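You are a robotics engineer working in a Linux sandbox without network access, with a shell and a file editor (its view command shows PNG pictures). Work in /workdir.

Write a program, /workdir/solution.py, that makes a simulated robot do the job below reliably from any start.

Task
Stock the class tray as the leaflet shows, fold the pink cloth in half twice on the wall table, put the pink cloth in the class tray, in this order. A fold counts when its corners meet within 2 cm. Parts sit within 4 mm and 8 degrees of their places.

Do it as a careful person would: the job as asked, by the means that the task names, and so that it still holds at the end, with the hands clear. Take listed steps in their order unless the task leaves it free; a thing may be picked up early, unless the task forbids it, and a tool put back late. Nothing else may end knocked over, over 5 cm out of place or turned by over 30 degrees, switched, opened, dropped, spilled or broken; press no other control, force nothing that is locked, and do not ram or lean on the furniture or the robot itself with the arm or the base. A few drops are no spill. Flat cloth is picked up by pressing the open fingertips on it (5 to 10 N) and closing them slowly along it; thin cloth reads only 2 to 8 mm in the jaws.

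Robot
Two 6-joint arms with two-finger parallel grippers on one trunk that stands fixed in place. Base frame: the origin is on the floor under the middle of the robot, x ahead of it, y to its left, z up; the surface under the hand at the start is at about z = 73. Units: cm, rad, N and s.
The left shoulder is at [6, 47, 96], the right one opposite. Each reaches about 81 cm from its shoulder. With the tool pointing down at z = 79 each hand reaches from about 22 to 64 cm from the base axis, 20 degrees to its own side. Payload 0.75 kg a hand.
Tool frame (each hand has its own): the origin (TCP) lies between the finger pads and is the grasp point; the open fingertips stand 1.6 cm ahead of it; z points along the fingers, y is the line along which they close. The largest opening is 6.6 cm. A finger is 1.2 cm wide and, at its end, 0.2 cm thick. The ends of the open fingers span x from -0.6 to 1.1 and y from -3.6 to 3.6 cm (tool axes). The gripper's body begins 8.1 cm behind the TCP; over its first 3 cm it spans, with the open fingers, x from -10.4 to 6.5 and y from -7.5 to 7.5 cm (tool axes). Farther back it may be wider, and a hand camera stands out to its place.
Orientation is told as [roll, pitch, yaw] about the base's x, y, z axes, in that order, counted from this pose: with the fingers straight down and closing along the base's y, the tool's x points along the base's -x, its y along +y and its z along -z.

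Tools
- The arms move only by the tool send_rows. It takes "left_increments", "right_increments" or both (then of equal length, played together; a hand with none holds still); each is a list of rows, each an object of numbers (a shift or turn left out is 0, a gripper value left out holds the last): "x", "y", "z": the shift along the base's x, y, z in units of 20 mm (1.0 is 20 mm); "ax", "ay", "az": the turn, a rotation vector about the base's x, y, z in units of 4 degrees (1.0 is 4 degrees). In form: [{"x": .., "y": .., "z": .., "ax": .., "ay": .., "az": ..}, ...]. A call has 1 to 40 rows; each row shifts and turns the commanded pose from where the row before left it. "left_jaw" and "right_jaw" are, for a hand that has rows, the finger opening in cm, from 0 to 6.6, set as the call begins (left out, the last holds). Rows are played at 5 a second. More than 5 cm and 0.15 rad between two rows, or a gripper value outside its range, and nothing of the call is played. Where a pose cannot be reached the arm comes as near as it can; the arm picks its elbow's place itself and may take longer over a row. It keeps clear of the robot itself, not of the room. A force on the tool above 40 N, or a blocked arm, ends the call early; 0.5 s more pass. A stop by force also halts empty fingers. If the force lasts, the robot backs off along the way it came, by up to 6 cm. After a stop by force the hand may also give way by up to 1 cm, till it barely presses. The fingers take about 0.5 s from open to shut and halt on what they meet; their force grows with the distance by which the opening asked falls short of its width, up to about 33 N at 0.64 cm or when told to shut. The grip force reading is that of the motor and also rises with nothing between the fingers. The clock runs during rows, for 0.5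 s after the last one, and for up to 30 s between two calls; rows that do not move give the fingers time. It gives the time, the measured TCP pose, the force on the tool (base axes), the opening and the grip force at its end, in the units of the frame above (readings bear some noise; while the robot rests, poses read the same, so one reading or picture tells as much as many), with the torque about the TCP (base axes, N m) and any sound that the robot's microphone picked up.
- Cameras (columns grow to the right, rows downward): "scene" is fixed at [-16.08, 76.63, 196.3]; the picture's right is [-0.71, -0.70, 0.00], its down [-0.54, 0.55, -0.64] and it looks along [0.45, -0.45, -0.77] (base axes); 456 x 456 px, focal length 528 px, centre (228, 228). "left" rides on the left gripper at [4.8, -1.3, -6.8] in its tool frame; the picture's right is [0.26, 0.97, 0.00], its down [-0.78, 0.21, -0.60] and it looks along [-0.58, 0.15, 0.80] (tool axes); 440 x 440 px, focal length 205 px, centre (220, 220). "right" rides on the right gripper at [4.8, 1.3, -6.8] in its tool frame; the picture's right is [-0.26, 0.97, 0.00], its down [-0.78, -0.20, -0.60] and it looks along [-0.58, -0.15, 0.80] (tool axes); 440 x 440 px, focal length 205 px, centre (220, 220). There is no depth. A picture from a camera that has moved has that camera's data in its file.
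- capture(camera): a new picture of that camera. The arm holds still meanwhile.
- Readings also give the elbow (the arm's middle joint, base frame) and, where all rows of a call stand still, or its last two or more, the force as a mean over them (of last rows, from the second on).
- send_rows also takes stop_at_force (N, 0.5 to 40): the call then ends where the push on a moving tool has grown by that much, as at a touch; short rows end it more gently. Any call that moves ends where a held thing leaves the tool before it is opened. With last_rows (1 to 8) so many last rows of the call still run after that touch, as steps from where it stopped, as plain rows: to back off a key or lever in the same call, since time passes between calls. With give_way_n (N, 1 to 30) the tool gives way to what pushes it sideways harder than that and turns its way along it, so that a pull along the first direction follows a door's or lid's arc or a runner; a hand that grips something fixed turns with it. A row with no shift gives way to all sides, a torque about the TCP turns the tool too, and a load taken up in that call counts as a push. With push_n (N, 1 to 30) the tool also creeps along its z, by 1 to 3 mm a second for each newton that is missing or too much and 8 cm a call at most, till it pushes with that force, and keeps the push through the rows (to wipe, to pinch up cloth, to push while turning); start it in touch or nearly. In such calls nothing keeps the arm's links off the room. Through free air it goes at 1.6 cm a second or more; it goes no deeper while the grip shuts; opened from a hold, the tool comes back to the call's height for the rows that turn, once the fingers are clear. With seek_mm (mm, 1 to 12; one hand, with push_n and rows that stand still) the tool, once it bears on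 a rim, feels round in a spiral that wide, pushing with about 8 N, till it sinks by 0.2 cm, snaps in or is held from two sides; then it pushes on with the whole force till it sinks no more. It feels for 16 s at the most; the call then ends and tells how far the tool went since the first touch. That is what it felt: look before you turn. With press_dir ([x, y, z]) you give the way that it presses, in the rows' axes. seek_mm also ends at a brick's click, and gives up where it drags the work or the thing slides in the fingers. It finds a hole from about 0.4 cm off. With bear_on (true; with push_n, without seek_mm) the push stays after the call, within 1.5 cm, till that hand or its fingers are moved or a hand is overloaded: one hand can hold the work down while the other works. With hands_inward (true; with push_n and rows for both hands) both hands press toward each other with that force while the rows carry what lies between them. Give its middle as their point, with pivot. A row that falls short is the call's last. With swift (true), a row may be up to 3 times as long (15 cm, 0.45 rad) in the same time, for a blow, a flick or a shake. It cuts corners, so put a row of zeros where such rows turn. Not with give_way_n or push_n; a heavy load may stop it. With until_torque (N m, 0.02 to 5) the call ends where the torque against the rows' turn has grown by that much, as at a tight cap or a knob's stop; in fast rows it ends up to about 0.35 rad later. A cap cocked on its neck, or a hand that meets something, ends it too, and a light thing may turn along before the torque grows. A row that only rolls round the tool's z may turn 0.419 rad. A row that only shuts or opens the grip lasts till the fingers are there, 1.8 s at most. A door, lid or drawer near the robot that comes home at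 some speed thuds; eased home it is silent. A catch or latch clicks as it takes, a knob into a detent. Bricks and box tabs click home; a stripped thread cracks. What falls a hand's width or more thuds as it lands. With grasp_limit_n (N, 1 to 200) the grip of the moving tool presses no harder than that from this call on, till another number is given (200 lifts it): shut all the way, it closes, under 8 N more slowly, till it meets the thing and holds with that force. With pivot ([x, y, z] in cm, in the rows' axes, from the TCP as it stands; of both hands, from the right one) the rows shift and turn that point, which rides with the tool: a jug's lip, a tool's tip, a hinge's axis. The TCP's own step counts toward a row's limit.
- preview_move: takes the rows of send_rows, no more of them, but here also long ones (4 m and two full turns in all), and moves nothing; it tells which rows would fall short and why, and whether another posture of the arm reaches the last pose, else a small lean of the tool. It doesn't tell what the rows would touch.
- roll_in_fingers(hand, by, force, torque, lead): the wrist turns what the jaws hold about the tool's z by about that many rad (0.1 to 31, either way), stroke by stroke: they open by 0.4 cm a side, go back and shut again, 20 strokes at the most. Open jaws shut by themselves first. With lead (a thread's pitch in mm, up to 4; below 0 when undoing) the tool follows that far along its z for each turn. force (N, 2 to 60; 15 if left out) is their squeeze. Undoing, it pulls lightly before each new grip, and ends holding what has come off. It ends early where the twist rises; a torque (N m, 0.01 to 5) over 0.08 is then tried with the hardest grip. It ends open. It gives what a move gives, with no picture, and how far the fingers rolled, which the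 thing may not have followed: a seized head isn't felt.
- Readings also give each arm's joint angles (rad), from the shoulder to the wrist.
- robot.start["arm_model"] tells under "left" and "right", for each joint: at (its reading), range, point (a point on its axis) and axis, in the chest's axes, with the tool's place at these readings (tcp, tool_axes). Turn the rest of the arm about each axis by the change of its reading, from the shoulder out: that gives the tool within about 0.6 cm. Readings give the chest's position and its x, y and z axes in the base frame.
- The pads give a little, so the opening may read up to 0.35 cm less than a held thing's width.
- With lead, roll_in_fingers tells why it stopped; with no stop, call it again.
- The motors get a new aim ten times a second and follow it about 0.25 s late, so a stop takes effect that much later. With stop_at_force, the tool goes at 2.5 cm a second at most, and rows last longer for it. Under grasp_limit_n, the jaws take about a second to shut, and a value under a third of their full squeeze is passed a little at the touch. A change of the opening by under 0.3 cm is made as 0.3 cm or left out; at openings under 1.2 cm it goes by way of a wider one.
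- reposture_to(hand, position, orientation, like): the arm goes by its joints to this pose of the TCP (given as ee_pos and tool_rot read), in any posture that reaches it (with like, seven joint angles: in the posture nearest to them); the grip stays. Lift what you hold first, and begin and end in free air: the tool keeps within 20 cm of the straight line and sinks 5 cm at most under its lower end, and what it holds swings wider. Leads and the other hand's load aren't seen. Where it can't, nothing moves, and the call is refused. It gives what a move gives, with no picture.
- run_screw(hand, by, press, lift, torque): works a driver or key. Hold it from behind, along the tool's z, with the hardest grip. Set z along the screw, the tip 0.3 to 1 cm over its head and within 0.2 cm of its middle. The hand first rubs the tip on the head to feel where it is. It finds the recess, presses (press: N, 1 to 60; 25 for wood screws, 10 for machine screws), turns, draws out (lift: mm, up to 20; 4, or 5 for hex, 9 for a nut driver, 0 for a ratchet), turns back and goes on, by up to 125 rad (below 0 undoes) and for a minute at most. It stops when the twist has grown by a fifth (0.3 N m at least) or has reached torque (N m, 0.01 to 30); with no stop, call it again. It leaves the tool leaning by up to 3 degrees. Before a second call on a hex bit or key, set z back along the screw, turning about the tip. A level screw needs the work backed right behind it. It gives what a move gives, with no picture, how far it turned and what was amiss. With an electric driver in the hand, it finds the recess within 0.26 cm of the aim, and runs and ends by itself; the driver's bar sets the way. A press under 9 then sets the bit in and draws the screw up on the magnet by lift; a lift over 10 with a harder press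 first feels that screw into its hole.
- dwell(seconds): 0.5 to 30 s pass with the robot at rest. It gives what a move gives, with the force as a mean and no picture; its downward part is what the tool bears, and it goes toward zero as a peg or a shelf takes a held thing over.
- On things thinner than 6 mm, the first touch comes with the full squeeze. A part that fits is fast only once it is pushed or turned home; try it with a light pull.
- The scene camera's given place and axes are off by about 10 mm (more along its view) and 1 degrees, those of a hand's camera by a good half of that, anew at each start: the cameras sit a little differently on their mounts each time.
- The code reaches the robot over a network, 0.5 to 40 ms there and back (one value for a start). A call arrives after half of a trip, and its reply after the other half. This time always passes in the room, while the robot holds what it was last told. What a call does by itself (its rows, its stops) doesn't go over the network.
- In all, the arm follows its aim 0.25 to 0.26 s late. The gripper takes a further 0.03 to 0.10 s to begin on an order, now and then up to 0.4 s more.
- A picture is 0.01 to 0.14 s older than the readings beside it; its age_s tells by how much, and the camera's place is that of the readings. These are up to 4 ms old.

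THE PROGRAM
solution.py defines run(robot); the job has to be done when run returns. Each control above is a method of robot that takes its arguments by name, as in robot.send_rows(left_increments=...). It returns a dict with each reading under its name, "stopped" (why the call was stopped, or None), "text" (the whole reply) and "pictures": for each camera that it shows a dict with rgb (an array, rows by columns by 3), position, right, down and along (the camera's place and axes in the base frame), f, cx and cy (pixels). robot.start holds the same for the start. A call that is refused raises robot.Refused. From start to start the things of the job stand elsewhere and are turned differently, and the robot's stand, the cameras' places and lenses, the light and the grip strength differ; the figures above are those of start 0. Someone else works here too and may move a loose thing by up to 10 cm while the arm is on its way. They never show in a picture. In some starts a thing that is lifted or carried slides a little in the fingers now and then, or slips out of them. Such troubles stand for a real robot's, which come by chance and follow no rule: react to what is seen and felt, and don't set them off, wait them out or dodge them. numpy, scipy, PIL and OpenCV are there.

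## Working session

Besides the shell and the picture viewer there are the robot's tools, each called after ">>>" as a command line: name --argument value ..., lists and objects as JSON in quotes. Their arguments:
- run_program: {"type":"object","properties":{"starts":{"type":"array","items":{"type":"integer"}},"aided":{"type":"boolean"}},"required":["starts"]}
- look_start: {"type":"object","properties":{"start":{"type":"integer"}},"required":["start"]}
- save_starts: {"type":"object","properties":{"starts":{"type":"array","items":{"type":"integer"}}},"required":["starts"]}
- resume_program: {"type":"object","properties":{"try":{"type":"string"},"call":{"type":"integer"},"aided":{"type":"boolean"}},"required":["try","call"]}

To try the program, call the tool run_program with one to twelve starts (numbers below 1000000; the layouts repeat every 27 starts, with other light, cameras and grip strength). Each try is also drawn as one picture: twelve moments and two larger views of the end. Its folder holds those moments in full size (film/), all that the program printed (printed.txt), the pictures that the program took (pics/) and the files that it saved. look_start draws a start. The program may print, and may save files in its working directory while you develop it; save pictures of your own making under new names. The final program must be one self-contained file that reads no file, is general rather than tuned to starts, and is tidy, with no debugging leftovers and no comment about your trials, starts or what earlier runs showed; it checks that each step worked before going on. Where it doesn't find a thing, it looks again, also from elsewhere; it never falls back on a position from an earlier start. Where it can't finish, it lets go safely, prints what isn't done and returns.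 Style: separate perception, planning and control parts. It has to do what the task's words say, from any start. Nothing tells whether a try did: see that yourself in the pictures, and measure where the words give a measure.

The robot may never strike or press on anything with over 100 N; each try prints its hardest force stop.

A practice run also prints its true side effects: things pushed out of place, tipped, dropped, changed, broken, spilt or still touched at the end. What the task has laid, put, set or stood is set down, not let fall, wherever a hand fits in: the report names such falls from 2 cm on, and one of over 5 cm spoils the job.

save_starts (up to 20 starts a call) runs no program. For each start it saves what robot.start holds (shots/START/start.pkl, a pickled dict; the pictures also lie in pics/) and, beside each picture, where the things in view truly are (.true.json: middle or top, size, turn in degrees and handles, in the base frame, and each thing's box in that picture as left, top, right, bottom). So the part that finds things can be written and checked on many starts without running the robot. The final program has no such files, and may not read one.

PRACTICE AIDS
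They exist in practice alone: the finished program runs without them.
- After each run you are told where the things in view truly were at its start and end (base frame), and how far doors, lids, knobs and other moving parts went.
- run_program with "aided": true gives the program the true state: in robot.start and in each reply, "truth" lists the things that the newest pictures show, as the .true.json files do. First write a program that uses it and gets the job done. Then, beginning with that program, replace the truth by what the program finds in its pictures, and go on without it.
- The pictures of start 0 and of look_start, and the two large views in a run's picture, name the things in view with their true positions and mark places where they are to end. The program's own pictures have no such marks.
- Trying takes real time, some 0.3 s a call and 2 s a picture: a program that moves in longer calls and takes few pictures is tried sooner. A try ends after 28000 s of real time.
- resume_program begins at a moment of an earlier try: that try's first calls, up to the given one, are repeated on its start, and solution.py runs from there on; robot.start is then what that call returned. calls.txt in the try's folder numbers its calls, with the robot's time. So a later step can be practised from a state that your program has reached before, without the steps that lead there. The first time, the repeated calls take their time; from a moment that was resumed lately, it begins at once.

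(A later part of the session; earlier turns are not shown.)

View /workdir/v/m.png

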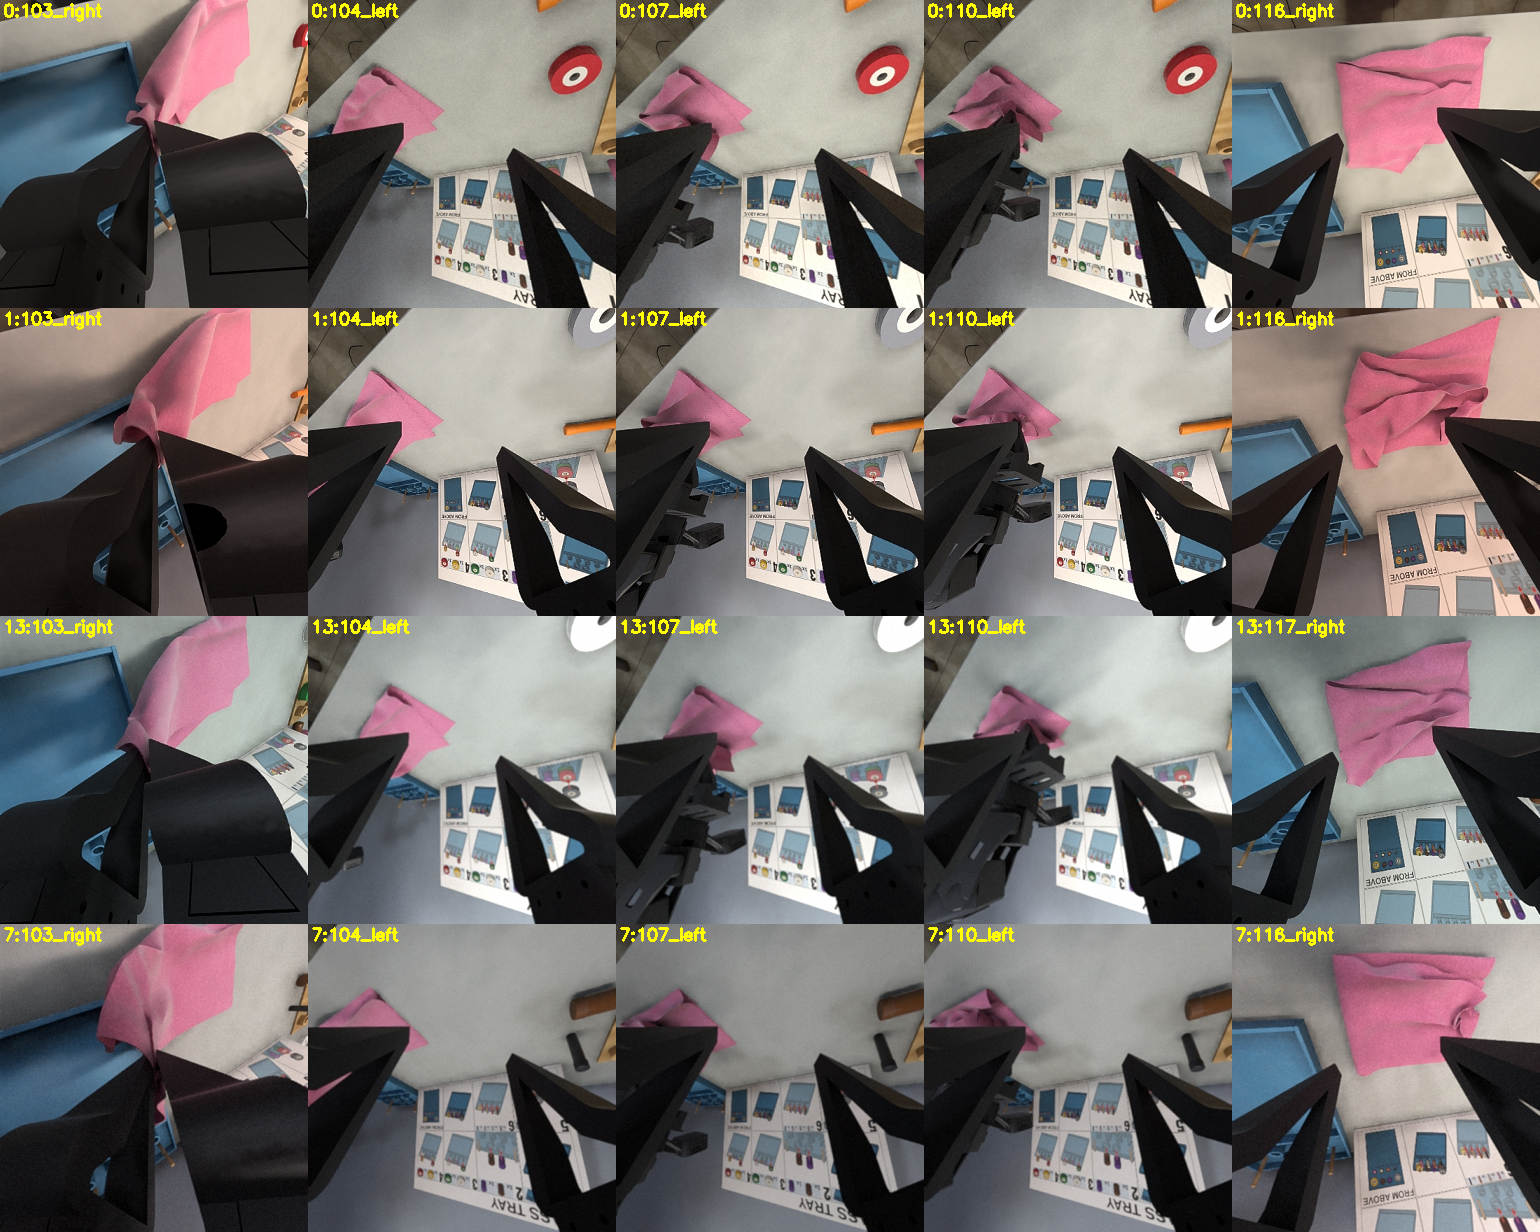

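```bash
cd /workdir; ls; wc -l src/*.py exp/common.py exp/cl.py exp/cl2.py exp/p8.py exp/h.py exp/p18.py; cat src/a_head.py src/b_view.py
```

```text
ba.py
base.py
build.py
em.py
em2.py
em3.py
em4.py
exp
fing.py
k0.py
kin.py
lag.py
lag2.py
ld.py
ld2.py
lib.py
mc.py
ml.py
mont.py
mp.py
pics
runs
shots
solution.py
src
start0
t0.py
t1.py
t2.py
trayfit.py
v
  161 src/a_head.py
  156 src/b_view.py
  127 src/c_cloth.py
  181 src/m_arm.py
   61 exp/common.py
   45 exp/cl.py
   42 exp/cl2.py
   27 exp/p8.py
   58 exp/h.py
   39 exp/p18.py
  897 total
"""Stock the class tray as the leaflet shows, fold the pink cloth twice and lay it in the tray.

Units are cm and rad in the robot's base frame. The file has five parts: geometry, perception,
planning, control and the job itself.
"""
from collections import namedtuple
from dataclasses import dataclass, field, replace
from math import acos, atan2, ceil, cos, degrees, hypot, pi, radians, sin

import cv2
import numpy as np
from numpy.linalg import norm
from scipy.ndimage import map_coordinates
from scipy.optimize import least_squares, linear_sum_assignment
from scipy.spatial.transform import Rotation

TABLE_Z = 73.0
UP = np.array([0.0, 0.0, 1.0])


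class Trouble(Exception):
    """A step did not work."""


# ======================================================================================
# Geometry
# ======================================================================================

def rot(vector):
    return cv2.Rodrigues(np.asarray(vector, float))[0]


def rot_vector(matrix):
    return Rotation.from_matrix(matrix).as_rotvec()


def rot_y(angle):
    return np.array([[cos(angle), 0, sin(angle)], [0, 1, 0], [-sin(angle), 0, cos(angle)]])


def rot_z(angle):
    return np.array([[cos(angle), -sin(angle), 0], [sin(angle), cos(angle), 0], [0, 0, 1]])


def unit(vectors):
    return vectors / np.maximum(norm(vectors, axis=-1, keepdims=True), 1e-9)


def wrap(angle):
    return (angle + pi) % (2 * pi) - pi


def heading(angle):
    return np.array([cos(angle), sin(angle), 0.0])


def bearing(vector):
    return atan2(vector[1], vector[0])


def angle_between(a, b):
    return acos(np.clip(unit(a) @ unit(b), -1, 1))


class Pose:
    """A place p with axes R (columns). `a @ b` chains poses, `a(points)` maps points."""

    def __init__(self, p, R=np.eye(3)):
        self.p, self.R = np.array(p, float), np.array(R, float)

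    def __matmul__(self, other):
        return Pose(self(other.p), self.R @ other.R)

    def __call__(self, points):
        return np.asarray(points, float) @ self.R.T + self.p

    def local(self, points):
        return (np.asarray(points, float) - self.p) @ self.R

    def inverse(self):
        return Pose(-self.p @ self.R, self.R.T)

    def shifted(self, shift):
        return Pose(self.p + shift, self.R)

    def turned(self, vector, about=None):
        about = self.p if about is None else about
        turn = rot(vector)
        return Pose(about + turn @ (self.p - about), turn @ self.R)

    def toward(self, other, share):
        turn = rot(rot_vector(other.R @ self.R.T) * share)
        return Pose(self.p + (other.p - self.p) * share, turn @ self.R)

    def gap(self, other):
        return norm(other.p - self.p), norm(rot_vector(other.R @ self.R.T))


def tool_axes(azimuth, lean=0.0, roll=0.0):
    """Fingers down, leaning outward by `lean` toward `azimuth` and rolled about themselves."""
    return rot_z(azimuth) @ rot_y(pi - lean) @ rot_z(-roll)


class Kinematics:
    """One arm: waist, shoulder, elbow and a three-joint wrist."""

    UPPER_ARM, FOREARM, HAND = (5.955, 30.0), 30.0, 19.97
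    LOW = np.array([-3.0, -1.78, 0.06, -3.0, -1.8, -3.0])
    HIGH = np.array([3.0, 1.2, 3.07, 3.0, 2.16, 3.0])

    def __init__(self, side):
        self.sign = 1 if side == "right" else -1
        self.shoulder = np.array([6.0, -47.0 * self.sign, 96.0])

    def joints(self, q):
        """The elbow, the wrist and the tool's pose."""
        upper = rot_z(self.sign * q[0]) @ rot_y(q[1])
        lower = upper @ rot_y(q[2])
        hand = lower @ rot_z(self.sign * q[3]) @ rot_y(q[4]) @ rot_z(self.sign * q[5])
        elbow = self.shoulder + upper @ [self.UPPER_ARM[0], 0, self.UPPER_ARM[1]]
        wrist = elbow + lower[:, 2] * self.FOREARM
        return elbow, wrist, Pose(wrist + hand[:, 2] * self.HAND, hand)

    def forward(self, q):
        return self.joints(q)[2]

    def wrist_range(self, pose):
        return norm(pose.p - self.HAND * pose.R[:, 2] - self.shoulder)

    def inverse(self, pose, near=None):
        """The elbow-up joint angles of a pose; beyond reach, those of the stretched arm."""
        w = pose.p - self.HAND * pose.R[:, 2] - self.shoulder
        upper, bend = hypot(*self.UPPER_ARM), atan2(*self.UPPER_ARM)
        span = np.clip(norm(w), 5.0, upper + self.FOREARM - 1e-3)
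        inner = acos((upper ** 2 + span ** 2 - self.FOREARM ** 2) / (2 * upper * span))
        q1 = atan2(hypot(w[0], w[1]), w[2]) - inner - bend
        q2 = acos((span ** 2 - upper ** 2 - self.FOREARM ** 2) / (2 * upper * self.FOREARM)) + bend
        m = (rot_z(bearing(w)) @ rot_y(q1 + q2)).T @ pose.R
        q3, q4, q5 = atan2(m[1, 2], m[0, 2]), acos(np.clip(m[2, 2], -1, 1)), atan2(m[2, 1], -m[2, 0])
        signs = np.array([self.sign, 1, 1, self.sign, 1, self.sign])
        both = signs * wrap(np.array([[bearing(w), q1, q2, q3, q4, q5],
                                      [bearing(w), q1, q2, q3 + pi, -q4, q5 + pi]]))
        if near is None:
            return both[0]
        return both[np.argmin(norm(both - near, axis=1))]

    def reaches(self, pose, spare=1.0):
        q = self.inverse(pose)
        within = (q > self.LOW).all() and (q < self.HIGH).all()
        return within and self.wrist_range(pose) < hypot(*self.UPPER_ARM) + self.FOREARM - spare

    def weight_torques(self, q):
        """Rough torques (N m) of the arm's own weight about the shoulder and the elbow."""
        elbow, wrist, tool = self.joints(q)
        out = heading(self.sign * q[0])
        masses = ((0.7 * elbow + 0.3 * self.shoulder, 0.8), (0.35 * elbow + 0.65 * wrist, 0.73),
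                  (0.55 * wrist + 0.45 * tool.p, 0.72))
        return np.array([sum(0.0981 * m * (p - joint) @ out for p, m in masses[first:])
                         for first, joint in enumerate((self.shoulder, elbow))])


# ======================================================================================
# Perception: pictures, edges and the hand cameras
# ======================================================================================

class View:
    """A picture with the camera's pose (axes: right, down, along) and the pixels that can be used."""

    def __init__(self, picture, gains=1.0):
        self.rgb = cv2.GaussianBlur(picture["rgb"].astype(np.float32), (0, 0), 0.7) * np.float32(gains)
        self.camera = Pose(picture["position"], np.c_[picture["right"], picture["down"], picture["along"]])
        self.f = picture["f"]
        self.centre = np.array([picture["cx"], picture["cy"]]) - 0.5
        self.free = np.zeros(self.rgb.shape[:2], np.uint8)
        self.free[3:-3, 3:-3] = 1
        self.q = self.tool = None

    def project(self, points):
        local = self.camera.local(points)
        return local[..., :2] / np.maximum(local[..., 2:], 0.05) * self.f + self.centre

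    def rays(self, pixels):
        flat = (np.asarray(pixels, float) - self.centre) / self.f
        return np.concatenate([flat, np.ones_like(flat[..., :1])], -1) @ self.camera.R.T

    def on_level(self, pixels, z):
        rays = self.rays(pixels)
        return self.camera.p + rays * ((z - self.camera.p[2]) / np.minimum(rays[..., 2:], -0.02))

    def sample(self, pixels, image=None, method=cv2.INTER_LINEAR):
        image = self.rgb if image is None else image
        grid = np.clip(pixels, -9, 999).astype(np.float32)
        if grid.size == 0:
            return np.zeros(grid.shape[:-1] + image.shape[2:], image.dtype)
        values = cv2.remap(image, grid.reshape(-1, grid.shape[-2], 2), None, method, borderMode=cv2.BORDER_REPLICATE)
        return values.reshape(grid.shape[:-1] + image.shape[2:])

    def sees(self, pixels):
        return self.sample(pixels, self.free, cv2.INTER_NEAREST) > 0

    def normals(self, points, tangents, toward):
        """Pixels of edge points and the edges' normals in the picture, on the side of `toward`."""
        pixels = self.project(points)
        along = unit(self.project(points + 0.01 * tangents) - pixels)
        normals = np.c_[-along[:, 1], along[:, 0]]
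        side = ((self.project(points + 0.01 * toward) - pixels) * normals).sum(1, keepdims=True)
        return pixels, np.where(side < 0, -normals, normals)

    def profiles(self, pixels, normals, reach, image=None):
        """The picture along each normal, at half-pixel steps from -reach - 1 to reach + 1."""
        steps = np.arange(-reach - 1, reach + 1.01, 0.5)
        line = pixels[:, None] + normals[:, None] * steps[:, None]
        beside = (normals[:, ::-1] * [-1, 1])[:, None]
        return sum(self.sample(line + k * beside, image) for k in (-1, 0, 1)) / 3

    def slopes(self, points, normals):
        """How many pixels each point moves along its normal for each cm that it shifts."""
        local = self.camera.local(points)
        depth = np.maximum(local[:, 2:], 0.5)
        inward = -(normals * local[:, :2]).sum(1, keepdims=True) / depth
        return np.c_[normals, inward] * self.f / depth @ self.camera.R.T


def rises(profiles):
    return profiles[:, 2:] - profiles[:, :-2]


def peaks(scores, spread=None):
    """Offset (pixels) and height of the peak in each row of scores; `spread` favours near ones."""
    steps = (np.arange(scores.shape[1]) - (scores.shape[1] - 1) / 2) / 2
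    weighted = scores if spread is None else scores * np.exp(-0.5 * (steps / spread) ** 2)
    best = np.argmax(weighted[:, 1:-1], 1) + 1
    before, at, after = (scores[np.arange(len(best)), best + k] for k in (-1, 0, 1))
    between = np.clip(0.5 * (before - after) / np.minimum(before - 2 * at + after, -1e-6), -1, 1)
    return steps[best] + 0.5 * between, at


def robust_step(slopes, misses, weights, scale, stiffness, pull):
    """The parameter step that explains the misses, with outliers damped and a spring toward `pull`."""
    step, spring = np.zeros(slopes.shape[1]), np.diag(np.square(stiffness))
    for width in (4 * scale, 2 * scale, scale, scale):
        w = weights / (1 + ((misses - slopes @ step) / width) ** 2)
        step = np.linalg.solve(slopes.T @ (slopes * w[:, None]) + spring, slopes.T @ (w * misses) + spring @ pull)
    return step


def chroma(rgb):
    """Log ratios of red and of blue to green; they change little with the light's strength."""
    logs = np.log(rgb + np.float32(6))
    return logs[..., 0] - logs[..., 1], logs[..., 2] - logs[..., 1]


class HandCamera:
    """Knows where one hand's camera truly sits, from the sight of its own fingers."""

    FAR_EDGE, NEAR_EDGE = np.array([-0.352, 0.094, -1.0]), np.array([0.21, 0.413, -1.0])

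    def __init__(self, kinematics):
        self.kinematics = kinematics
        self.told = self.mount = None
        self.gains = np.ones(3)

    @staticmethod
    def tip_corners(side, width):
        return (np.array([-0.192, side * (width / 2 + 0.01), 1.615]),
                np.array([0.775, side * (width / 2 + 0.01), 1.605]),
                np.array([0.775, side * (width / 2 + 0.236), 1.605]))

    def finger_edges(self, width):
        edges = []
        for side in (1, -1):
            far, inner, outer = self.tip_corners(side, width)
            far_edge, near_edge = self.FAR_EDGE * [1, side, 1], self.NEAR_EDGE * [1, side, 1]
            edges += [(far + t * far_edge, far_edge, [-1, 0, 0]) for t in np.linspace(0.3, 4.5, 12)]
            edges += [(outer + t * near_edge, near_edge, [1, 0, 0]) for t in np.linspace(0.3, 2.0, 8)]
            edges += [(far + t * (inner - far), inner - far, [0, 0, 1]) for t in np.linspace(0.25, 0.75, 4)]
        return [np.array(column, float) for column in zip(*edges)]

    def find_mount(self, pictures, tools, width):
        """Fit the mount to the outline of the open fingers in pictures taken at the read tool poses."""
        views = [View(picture) for picture in pictures]
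        mounts = [tool.inverse() @ view.camera for tool, view in zip(tools, views)]
        self.told = Pose(np.mean([m.p for m in mounts], 0), Rotation.from_matrix([m.R for m in mounts]).mean().as_matrix())
        view = views[0]
        brightness = np.median([v.rgb.mean(2) for v in views], 0).astype(np.float32)
        points, tangents, outward = self.finger_edges(width)
        error = np.zeros(6)
        for reach in (30, 30, 20, 12, 7, 4, 2, 2):
            view.camera = Pose(self.told.p + error[:3], rot(error[3:]) @ self.told.R)
            pixels, normals = view.normals(points, tangents, outward)
            misses, strength = peaks(rises(view.profiles(pixels, normals, reach, brightness)))
            slopes = -view.slopes(points, normals)
            slopes = np.c_[slopes, np.cross(points - view.camera.p, slopes)]
            weights = np.clip((strength - 5) / 15, 0, 1) * view.sees(pixels)
            error += robust_step(slopes, misses, weights, max(0.3, reach / 3), [0.5] * 3 + [60] * 3, -error)
        self.mount = Pose(self.told.p + error[:3], rot(error[3:]) @ self.told.R)
        return np.median(abs(misses)) < 0.6

    def view(self, picture, q, offsets, width):
        view = View(picture, self.gains)
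        view.q = self.kinematics.inverse(view.camera @ self.told.inverse(), q)
        self.place(view, offsets)
        hidden = np.zeros_like(view.free)
        for side in (1, -1):
            far, inner, outer = self.tip_corners(side, width)
            flip = np.array([1, side, 1])
            bulge = outer + flip * np.array([[0.9, 1.8, -4.2], [1.3, 3.6, -4.6], [1.2, 5.5, -5.5], [-1.5, 5.5, -8.0]])
            outline = np.vstack([far, inner, outer, far + 9.5 * flip * self.FAR_EDGE, inner + [1.0, 0, -5.0], bulge])
            cv2.fillConvexPoly(hidden, cv2.convexHull(view.project(view.tool(outline)).astype(np.int32)), 1)
        view.free &= 1 - cv2.dilate(hidden, np.ones((7, 7), np.uint8))
        return view

    def place(self, view, offsets):
        view.tool = self.kinematics.forward(view.q + offsets)
        view.camera = view.tool @ self.mount
```

```bash
cd /workdir; cat src/m_arm.py exp/common.py exp/cl.py exp/cl2.py exp/p8.py
```

```text
# ======================================================================================
# Control
# ======================================================================================

TOOL_DOWN = np.diag([-1.0, 1.0, -1.0])
ROW_SHIFT, ROW_TURN = 2.0, radians(4.0)


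class Lag:
    """How far each soft joint trails its command, learnt while the arm works."""

    FRICTION = np.radians([0.15, 0.6, 0.3, 0.25, 0.3, 0.3])
    PER_TORQUE = np.radians([0.0, 0.06, 0.04, 0.0, 0.0, 0.0])
    SAG = np.radians([0.0, -0.13, -0.12, 0.0, 0.0, 0.0])

    def __init__(self, kinematics):
        self.kinematics = kinematics
        prior = np.stack([np.zeros(6), self.SAG, self.FRICTION, self.PER_TORQUE], 1)
        self.normal = np.tile(np.diag([0.1, 10.0, 0.5, 30.0]), (6, 1, 1))
        self.moment = np.einsum("jab,jb->ja", self.normal, prior)
        self.weights = prior

    def features(self, q, way):
        load = np.r_[0, self.kinematics.weight_torques(q), 0, 0, 0]
        return np.stack([np.ones(6), load, way, way * abs(load)], 1)

    def expected(self, q, way):
        return (self.features(q, way) * self.weights).sum(1)

    def learn(self, q, way, lag, moved):
        x = self.features(q, way) * moved[:, None]
        self.normal += x[:, :, None] * x[:, None, :]
        self.moment += x * lag[:, None]
        self.weights = np.linalg.solve(self.normal, self.moment[..., None])[..., 0]


class Arm:
    """Moves one hand to true poses, allowing for joint friction and joint offsets."""

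    def __init__(self, robot, side):
        self.robot, self.side = robot, side
        self.kinematics = Kinematics(side)
        self.camera = HandCamera(self.kinematics)
        self.lag = Lag(self.kinematics)
        self.offsets = np.zeros(6)
        self.way, self.turned_at = np.zeros(6), np.zeros(6)
        self.q = np.array(robot.start[side + "_joint angles"])[[0, 1, 3, 4, 5, 6]]
        self.take(robot.start)
        self.aim = self.q.copy()
        self.aim_known = False

    def take(self, reply):
        turn = Rotation.from_euler("xyz", reply[self.side + "_tool_rot"]).as_matrix()
        self.read = Pose(reply[self.side + "_ee_pos"], turn @ TOOL_DOWN)
        self.q = self.kinematics.inverse(self.read, self.q)
        self.width = reply[self.side + "_width"]
        self.force = np.array(reply[self.side + "_contact_force"])
        self.reply = reply

    @property
    def pose(self):
        return self.kinematics.forward(self.q + self.offsets)

    def angles(self, pose, near=None):
        """The joint readings at which the tool truly has this pose."""
        return self.kinematics.inverse(pose, (self.q if near is None else near) + self.offsets) - self.offsets

    def jump(self, pose):
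        """Go to a pose through free air by the joints; the command is exactly known afterwards."""
        q = self.kinematics.inverse(pose) - self.offsets
        self.way = np.sign(q - self.q)
        aim = q + self.lag.expected(q, self.way)
        goal = self.kinematics.forward(aim)
        orientation = Rotation.from_matrix(goal.R @ TOOL_DOWN).as_euler("xyz")
        self.take(self.robot.reposture_to(hand=self.side, position=goal.p.tolist(), orientation=orientation.tolist(),
                                          like=np.insert(aim, 2, 0.0).tolist()))
        self.aim, self.aim_known = aim, True

    def trace(self, poses, step):
        """Joint angles along straight lines through the poses, easing out at the end."""
        here, q, angles = self.pose, self.q, []
        for pose in poses:
            shift, turn = here.gap(pose)
            count = max(1, ceil(shift / step), ceil(turn / (0.035 * step)))
            for share in np.arange(1, count + 1) / count:
                q = self.angles(here.toward(pose, share), q)
                angles.append(q)
            here = pose
        before = angles[-2] if len(angles) > 1 else self.q
        if abs(q - before).max() > 0.02:
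            angles.insert(-1, 0.25 * before + 0.75 * q)
        return angles

    def aims(self, angles):
        """Commands that lead each joint by its friction in the way that it turns."""
        aims, last, self.turned_at = [], self.q, self.q
        for q in angles:
            turning = abs(q - last) > radians(0.1)
            way = np.where(turning, np.sign(q - last), self.way)
            self.turned_at = np.where(way != self.way, last, self.turned_at)
            self.way, last = way, np.where(turning, q, last)
            aims.append(q + self.lag.expected(q, self.way))
        return aims

    def rows(self, aims):
        rows, here = [], self.kinematics.forward(self.aim)
        for aim in aims:
            pose = self.kinematics.forward(aim)
            shift, turn = here.gap(pose)
            count = max(1, ceil(shift / 4.8), ceil(turn / 0.145))
            values = np.r_[(pose.p - here.p) / ROW_SHIFT, rot_vector(pose.R @ here.R.T) / ROW_TURN] / count
            rows += [dict(zip(("x", "y", "z", "ax", "ay", "az"), values.tolist()))] * count
            here = pose
        self.aim = aims[-1]
        return rows

    def send(self, rows, jaw=None, **options):
        for first in range(0, len(rows), 40):
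            call = {self.side + "_increments": rows[first:first + 40], **options}
            if jaw is not None:
                call[self.side + "_jaw"] = float(jaw)
            self.take(self.robot.send_rows(**call))
            if self.reply["stopped"]:
                self.guess_aim(0.0)
                return False
        return True

    def guess_aim(self, friction=1.0):
        """Reckon the command from the readings after a call has changed it by itself."""
        self.aim = self.q + friction * self.lag.expected(self.q, self.way)
        self.aim_known = False

    def review(self):
        """Learn from the joints that have just slid: their lag if the command is known, else the command."""
        slid = (self.q - self.turned_at) * self.way
        if self.aim_known:
            self.lag.learn(self.q, self.way, self.aim - self.q, slid > radians(1.0))
        else:
            self.aim = np.where(slid > radians(0.6), self.q + self.lag.expected(self.q, self.way), self.aim)

    def move(self, *poses, step=3.0, jaw=None):
        done = self.send(self.rows(self.aims(self.trace(poses, step))), jaw)
        if done:
            self.review()
        return done

    def jaws(self, width, rows=2, **options):
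        self.send([{}] * rows, width, **options)
        return self.width

    def picture(self):
        return self.robot.capture(camera=self.side)["pictures"][self.side]

    def look(self):
        return self.camera.view(self.picture(), self.q, self.offsets, self.width)


def move_together(arms, paths, **options):
    """Move both hands along paths with equally many close poses."""
    rows = []
    for arm, path in zip(arms, paths):
        angles = [arm.q]
        for pose in path:
            angles.append(arm.angles(pose, angles[-1]))
        rows.append(arm.rows(arm.aims(angles[1:])))
    count = max(map(len, rows))
    rows = [r + [{}] * (count - len(r)) for r in rows]
    for first in range(0, count, 40):
        reply = arms[0].robot.send_rows(**{arm.side + "_increments": r[first:first + 40] for arm, r in zip(arms, rows)},
                                        **options)
        for arm in arms:
            arm.take(reply)
            if reply["stopped"]:
                arm.guess_aim(0.0)
        if reply["stopped"]:
            return False
    for arm in arms:
        arm.review()
    return True


import pickle,os,time
np.set_printoptions(precision=2,suppress=True,linewidth=170)
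LOG=[];OUT=open('out.txt','w')
def say(*a): print(*a,file=OUT,flush=True)
class Rec:
    def __init__(s,robot): s.r=robot; s.start=robot.start; s.Refused=robot.Refused; s.last=robot.start; s.truth=robot.start.get('truth'); s.tag=''; s.n=0
    def __getattr__(s,name):
        def call(**k):
            r=getattr(s.r,name)(**k); s.n+=1
            if name=='capture':
                (c,p),=r['pictures'].items(); s.truth=r.get('truth')
                LOG.append(dict(p,cam=c,tag=s.tag,n=s.n,truth=s.truth,state={k:v for k,v in s.last.items() if k not in('pictures','truth','text')}))
            else:
                s.last=r
                if r.get('stopped'): say('STOP',s.n,r['stopped'][:200])
            return r
        return call
def save(**k): pickle.dump(dict(caps=LOG,**k),open('log.pkl','wb'))
def lookpose(arm,x,y,z,daz=0,lean=0,roll=0):
    az=bearing(np.array([x,y,0])-arm.kinematics.shoulder)
    return Pose([x,y,z],tool_axes(az+radians(daz),radians(lean),radians(roll)))
def park(a): a.move(Pose([32,-45*a.kinematics.sign,98],tool_axes(0)),step=4)
def calibrate(robot):
    L,R=Arm(robot,'left'),Arm(robot,'right');cs=[]
    for a in(L,R): a.jump(Pose([32,-45*a.kinematics.sign,100],tool_axes(0)))
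    robot.tag='cloth'
    for a in(L,R):
        s=a.kinematics.sign;P=[];T=[];Q=[]
        for x,y,z,daz,lean,roll in [(32,-14,100,0,0,-20),(36,-4,102,0,10,-55),(42,2,100,0,25,-20),(45,0,96,-35,25,35),(40,-8,90,30,10,-70),(38,-12,90,0,-10,20),(28,-20,88,0,25,0)]:
            a.move(lookpose(a,x,y*s,z,daz*s,lean,roll*s)); P.append(a.picture());T.append(a.read);Q.append(a.q)
        park(a)
        a.camera.find_mount(P,T,a.width)
        a.camera.gains=table_gains([a.camera.view(p,q,a.offsets,a.width) for p,q in zip(P,Q)])
        a.offsets,c,sp=find_offsets(a.camera,[a.camera.view(p,q,a.offsets,a.width) for p,q in zip(P,Q)]);cs.append(c)
    k=min(range(4),key=lambda k:norm(np.roll(cs[1],k,0)-cs[0]));cs[1]=np.roll(cs[1],k,0)
    w=waist_offsets([L.kinematics.shoulder,R.kinematics.shoulder],cs)
    for i,a in enumerate((L,R)):
        a.offsets[0]=w[i]*a.kinematics.sign; cs[i]=a.kinematics.shoulder+(cs[i]-a.kinematics.shoulder)@rot_z(w[i]).T
    c=(cs[0]+cs[1])/2; m=c.mean(0)
    c=np.array([c[np.argmax((c-m)@[sx,sy,0])] for sx,sy in((-1,1),(-1,-1),(1,-1),(1,1))])
    say('offs',np.degrees(L.offsets),np.degrees(R.offsets),'corners',c[:,:2].ravel(),tcloth(robot))
    return L,R,c
def tcloth(robot):
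    t=[t for t in robot.truth or [] if t['name']=='pink cloth']
    return (np.array(t[0]['own_corners']).ravel(),t[0]['top_z'],t[0]['lies_open']) if t else None
def scene(robot,tag):
    robot.tag=tag; robot.capture(camera='scene'); say(tag,robot.n,tcloth(robot))
def startno(robot):
    for i in range(31):
        s=pickle.load(open(f'/workdir/shots/{i}/start.pkl','rb'))
        if norm(np.array(s['left_ee_pos'])-robot.start['left_ee_pos'])<.3 and norm(np.array(s['right_ee_pos'])-robot.start['right_ee_pos'])<.3: return i
    return -1
def reachpose(a,p,least=0):
    az=bearing(p-a.kinematics.shoulder)
    for lean in range(least,70,2):
        P=Pose(p,tool_axes(az,radians(lean)))
        if a.kinematics.reaches(P,2): return P
def tcloth(robot):
    t=[t for t in robot.truth or [] if t['name']=='pink cloth']
    if not t: return None
    c=np.array(t[0]['own_corners']);return ' | '.join(' '.join(map(str,p)) for p in c)+f" top {t[0]['top_z']} open {t[0]['lies_open']} spread {norm(c[:,None]-c,axis=2).max():.1f}"
TIP=np.array([0.29,0,1.6])
def tippose(p,R): return Pose(p-R@TIP,R)
def fitpose(a,p,head,least=0,roll=0,spare=1.5):
    rad=bearing(p-a.kinematics.shoulder);best=None
    for off in range(0,50,5):
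        h=head+np.sign(wrap(rad-head))*min(radians(off),abs(wrap(rad-head)))
        for lean in range(least,52,3):
            Rt=tool_axes(h,radians(lean),roll)
            if all(a.kinematics.reaches(tippose(p+UP*z,Rt),spare) for z in(0,16)):
                c=off+.5*lean
                if best is None or c<best[0]: best=(c,Rt,off,lean)
                break
    if best is None: say('no pose',a.side,p);return tool_axes(rad,.8,roll)
    return best[1]
def both(arms,rows,jaw=None,**k):
    for a in arms:
        k[a.side+'_increments']=[{}]*rows
        if jaw is not None: k[a.side+'_jaw']=jaw
    r=arms[0].robot.send_rows(**k)
    for a in arms:a.take(r)
def glide(arms,goals,step=1.5):
    n=max(max(2,ceil(a.pose.gap(g)[0]/step),ceil(a.pose.gap(g)[1]/.08)) for a,g in zip(arms,goals))
    return move_together(arms,[[a.pose.toward(g,s) for s in np.arange(1,n+1)/n] for a,g in zip(arms,goals)])
def pinch(arms,poses,w,force=6):
    robot=arms[0].robot
    for a,P in zip(arms,poses): a.move(P.shifted(UP*2),jaw=w);a.move(P.shifted(UP*.5),step=1)
    both(arms,3,push_n=force,press_dir=[0,0,-1]);say('pressed',[(a.pose.p-P.p,a.force[2]) for a,P in zip(arms,poses)])
    both(arms,10,0,push_n=force,press_dir=[0,0,-1],grasp_limit_n=6);both(arms,2,0,grasp_limit_n=200)
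    say('shut',[(a.pose.p-P.p,a.width,a.reply[a.side+'_gripper_force']) for a,P in zip(arms,poses)])
    for a in arms:a.look()
    glide(arms,[a.pose.shifted(UP*3) for a in arms],1)
    for a in arms:a.guess_aim()
    say('lift',[(a.width,a.reply[a.side+'_gripper_force']) for a in arms])
def holdpose(a,p,head,way,tilt):
    T=rot(np.cross(UP,way)*tilt)
    for lean in range(0,55,3):
        P=tippose(p,T@tool_axes(head,radians(lean)))
        if a.kinematics.reaches(P,1.5): return P
    say('no pose',a.side,p);return P
def setup(robot,ol,orr):
    L,R=Arm(robot,'left'),Arm(robot,'right');L.offsets=np.radians(ol);R.offsets=np.radians(orr)
    return L,R
def raw(robot,cam): robot.capture(camera=cam)
def own(robot):
    robot.capture(camera='scene');return np.array([t for t in robot.truth if t['name']=='pink cloth'][0]['own_corners'])
def tr_(robot,name,key):
    no=robot.no%27
    import json,glob
    for f in sorted(glob.glob(f'/workdir/shots/{no}/pics/*.true.json')):
        for t in json.load(open(f))['things']:
            if t['name']==name and key in t: return t
def level(arms,force):
    for k in range(2):
        rows={}
        for a in arms:
            t=a.pose.R[2,1];ax=unit(a.pose.R[:,0]*[1,1,0]);v=-np.sign(np.cross(ax,a.pose.R[:,1])[2])*ax*np.clip(2*t,-.03,.03)*(abs(t)>.002)/ROW_TURN
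            rows[a.side+'_increments']=[dict(ax=v[0],ay=v[1]),{},{}]
        r=arms[0].robot.send_rows(**rows,push_n=force,press_dir=[0,0,-1])
        for a in arms:a.take(r)
        say(' level',[(round(degrees(a.pose.R[2,1]),2),a.force[2].item()) for a in arms])
def pinch(arms,poses,w,force=6):
    robot=arms[0].robot
    for a,P in zip(arms,poses): a.move(P.shifted(UP*2),jaw=w);a.move(P.shifted(UP*.4),step=1)
    both(arms,3,push_n=force,press_dir=[0,0,-1]);say('pressed',[(a.pose.p-P.p,a.force[2].item(),round(degrees(a.pose.R[2,1]),1)) for a,P in zip(arms,poses)])
    level(arms,force)
    both(arms,14,0,push_n=force,press_dir=[0,0,-1],grasp_limit_n=6);both(arms,2,0,grasp_limit_n=200)
    say('shut',[(a.pose.p-P.p,a.width,a.reply[a.side+'_gripper_force']) for a,P in zip(arms,poses)])
    glide(arms,[a.pose.shifted(UP*4) for a in arms],1)
    for a in arms:a.guess_aim();a.look()
    say('lift',[(a.width,a.reply[a.side+'_gripper_force']) for a in arms],tcloth(robot))
def lay(arms,length,end,way,heads,tilt,drag=3,top_ok=1.5):
    robot=arms[0].robot
    glide(arms,[a.pose.shifted(UP*(73+length+top_ok+1.5-a.pose(TIP)[2])) for a in arms])
    A=[holdpose(a,e-way*(length+drag)+UP*(length+3),h,way,0) for a,e,h in zip(arms,end,heads)]
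    B=[holdpose(a,e+UP*1.3,h,way,tilt) for a,e,h in zip(arms,end,heads)]
    glide(arms,A);both(arms,4)
    paths=[]
    for e,Pa,Pb in zip(end,A,B):
        path=[]
        for s in np.linspace(0,1,25)[1:]:
            d=s*(length+drag);z=np.interp(d,[0,1.5,4.5,length+drag],[length+1.5,length-1.2,length-2.8,1.3])
            path.append(tippose(e-way*(length+drag-d)+UP*z,Pa.toward(Pb,s).R))
        paths.append(path)
    move_together(arms,paths)
    if norm(arms[0].pose.p-paths[0][-1].p)>2: say(arms[0].reply['text'][:400])
    both(arms,3,2.5)
    glide(arms,[a.pose.shifted(way*3.5+UP*.3) for a in arms],1);glide(arms,[a.pose.shifted(UP*8) for a in arms],2);scene(robot,'laid')
OFFS={}
def resumed(robot):
    import re,glob
    best=None
    txt=open(glob.glob(os.getcwd().rsplit('/',1)[0]+'/'+SRC+'_'+os.getcwd().split('_')[-1]+'/out.txt')[0]).read()
    m=re.findall(r'\[([^\]]*)\]',txt[txt.index('offs'):])
    return setup(robot,*[[float(v) for v in x.split()] for x in m[:2]])
def press(arms,force):
    robot=arms[0].robot
    both(arms,4,push_n=force,press_dir=[0,0,-1])
    for k in range(2):
        rows={}
        for a in arms:
            t=a.pose.R[2,1];ax=unit(a.pose.R[:,0]*[1,1,0]);v=-np.sign(np.cross(ax,a.pose.R[:,1])[2])*ax*np.clip(2*t,-.03,.03)*(abs(t)>.002)/ROW_TURN
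            rows[a.side+'_increments']=[dict(ax=v[0],ay=v[1]),{},{}]
        r=robot.send_rows(**rows,push_n=force,press_dir=[0,0,-1])
        for a in arms:a.take(r)
def grab(arms,poses,force,limit,w=6.6):
    for a,P in zip(arms,poses): a.move(P.shifted(UP*3),jaw=w);a.move(P.shifted(UP*.4),step=1)
    press(arms,force);fz=[a.force[2].item() for a in arms]
    both(arms,12,0,push_n=force,press_dir=[0,0,-1],grasp_limit_n=limit);w1=[a.width for a in arms];both(arms,3,0,grasp_limit_n=200)
    say('grab',fz,w1,[a.width for a in arms],[a.pose.p-P.p for a,P in zip(arms,poses)],[round(degrees(a.pose.R[2,1]),1) for a in arms])
def run(robot):
    robot=Rec(robot)
    try: go(robot)
    except Exception:
        import traceback;say(traceback.format_exc()[-700:])
```

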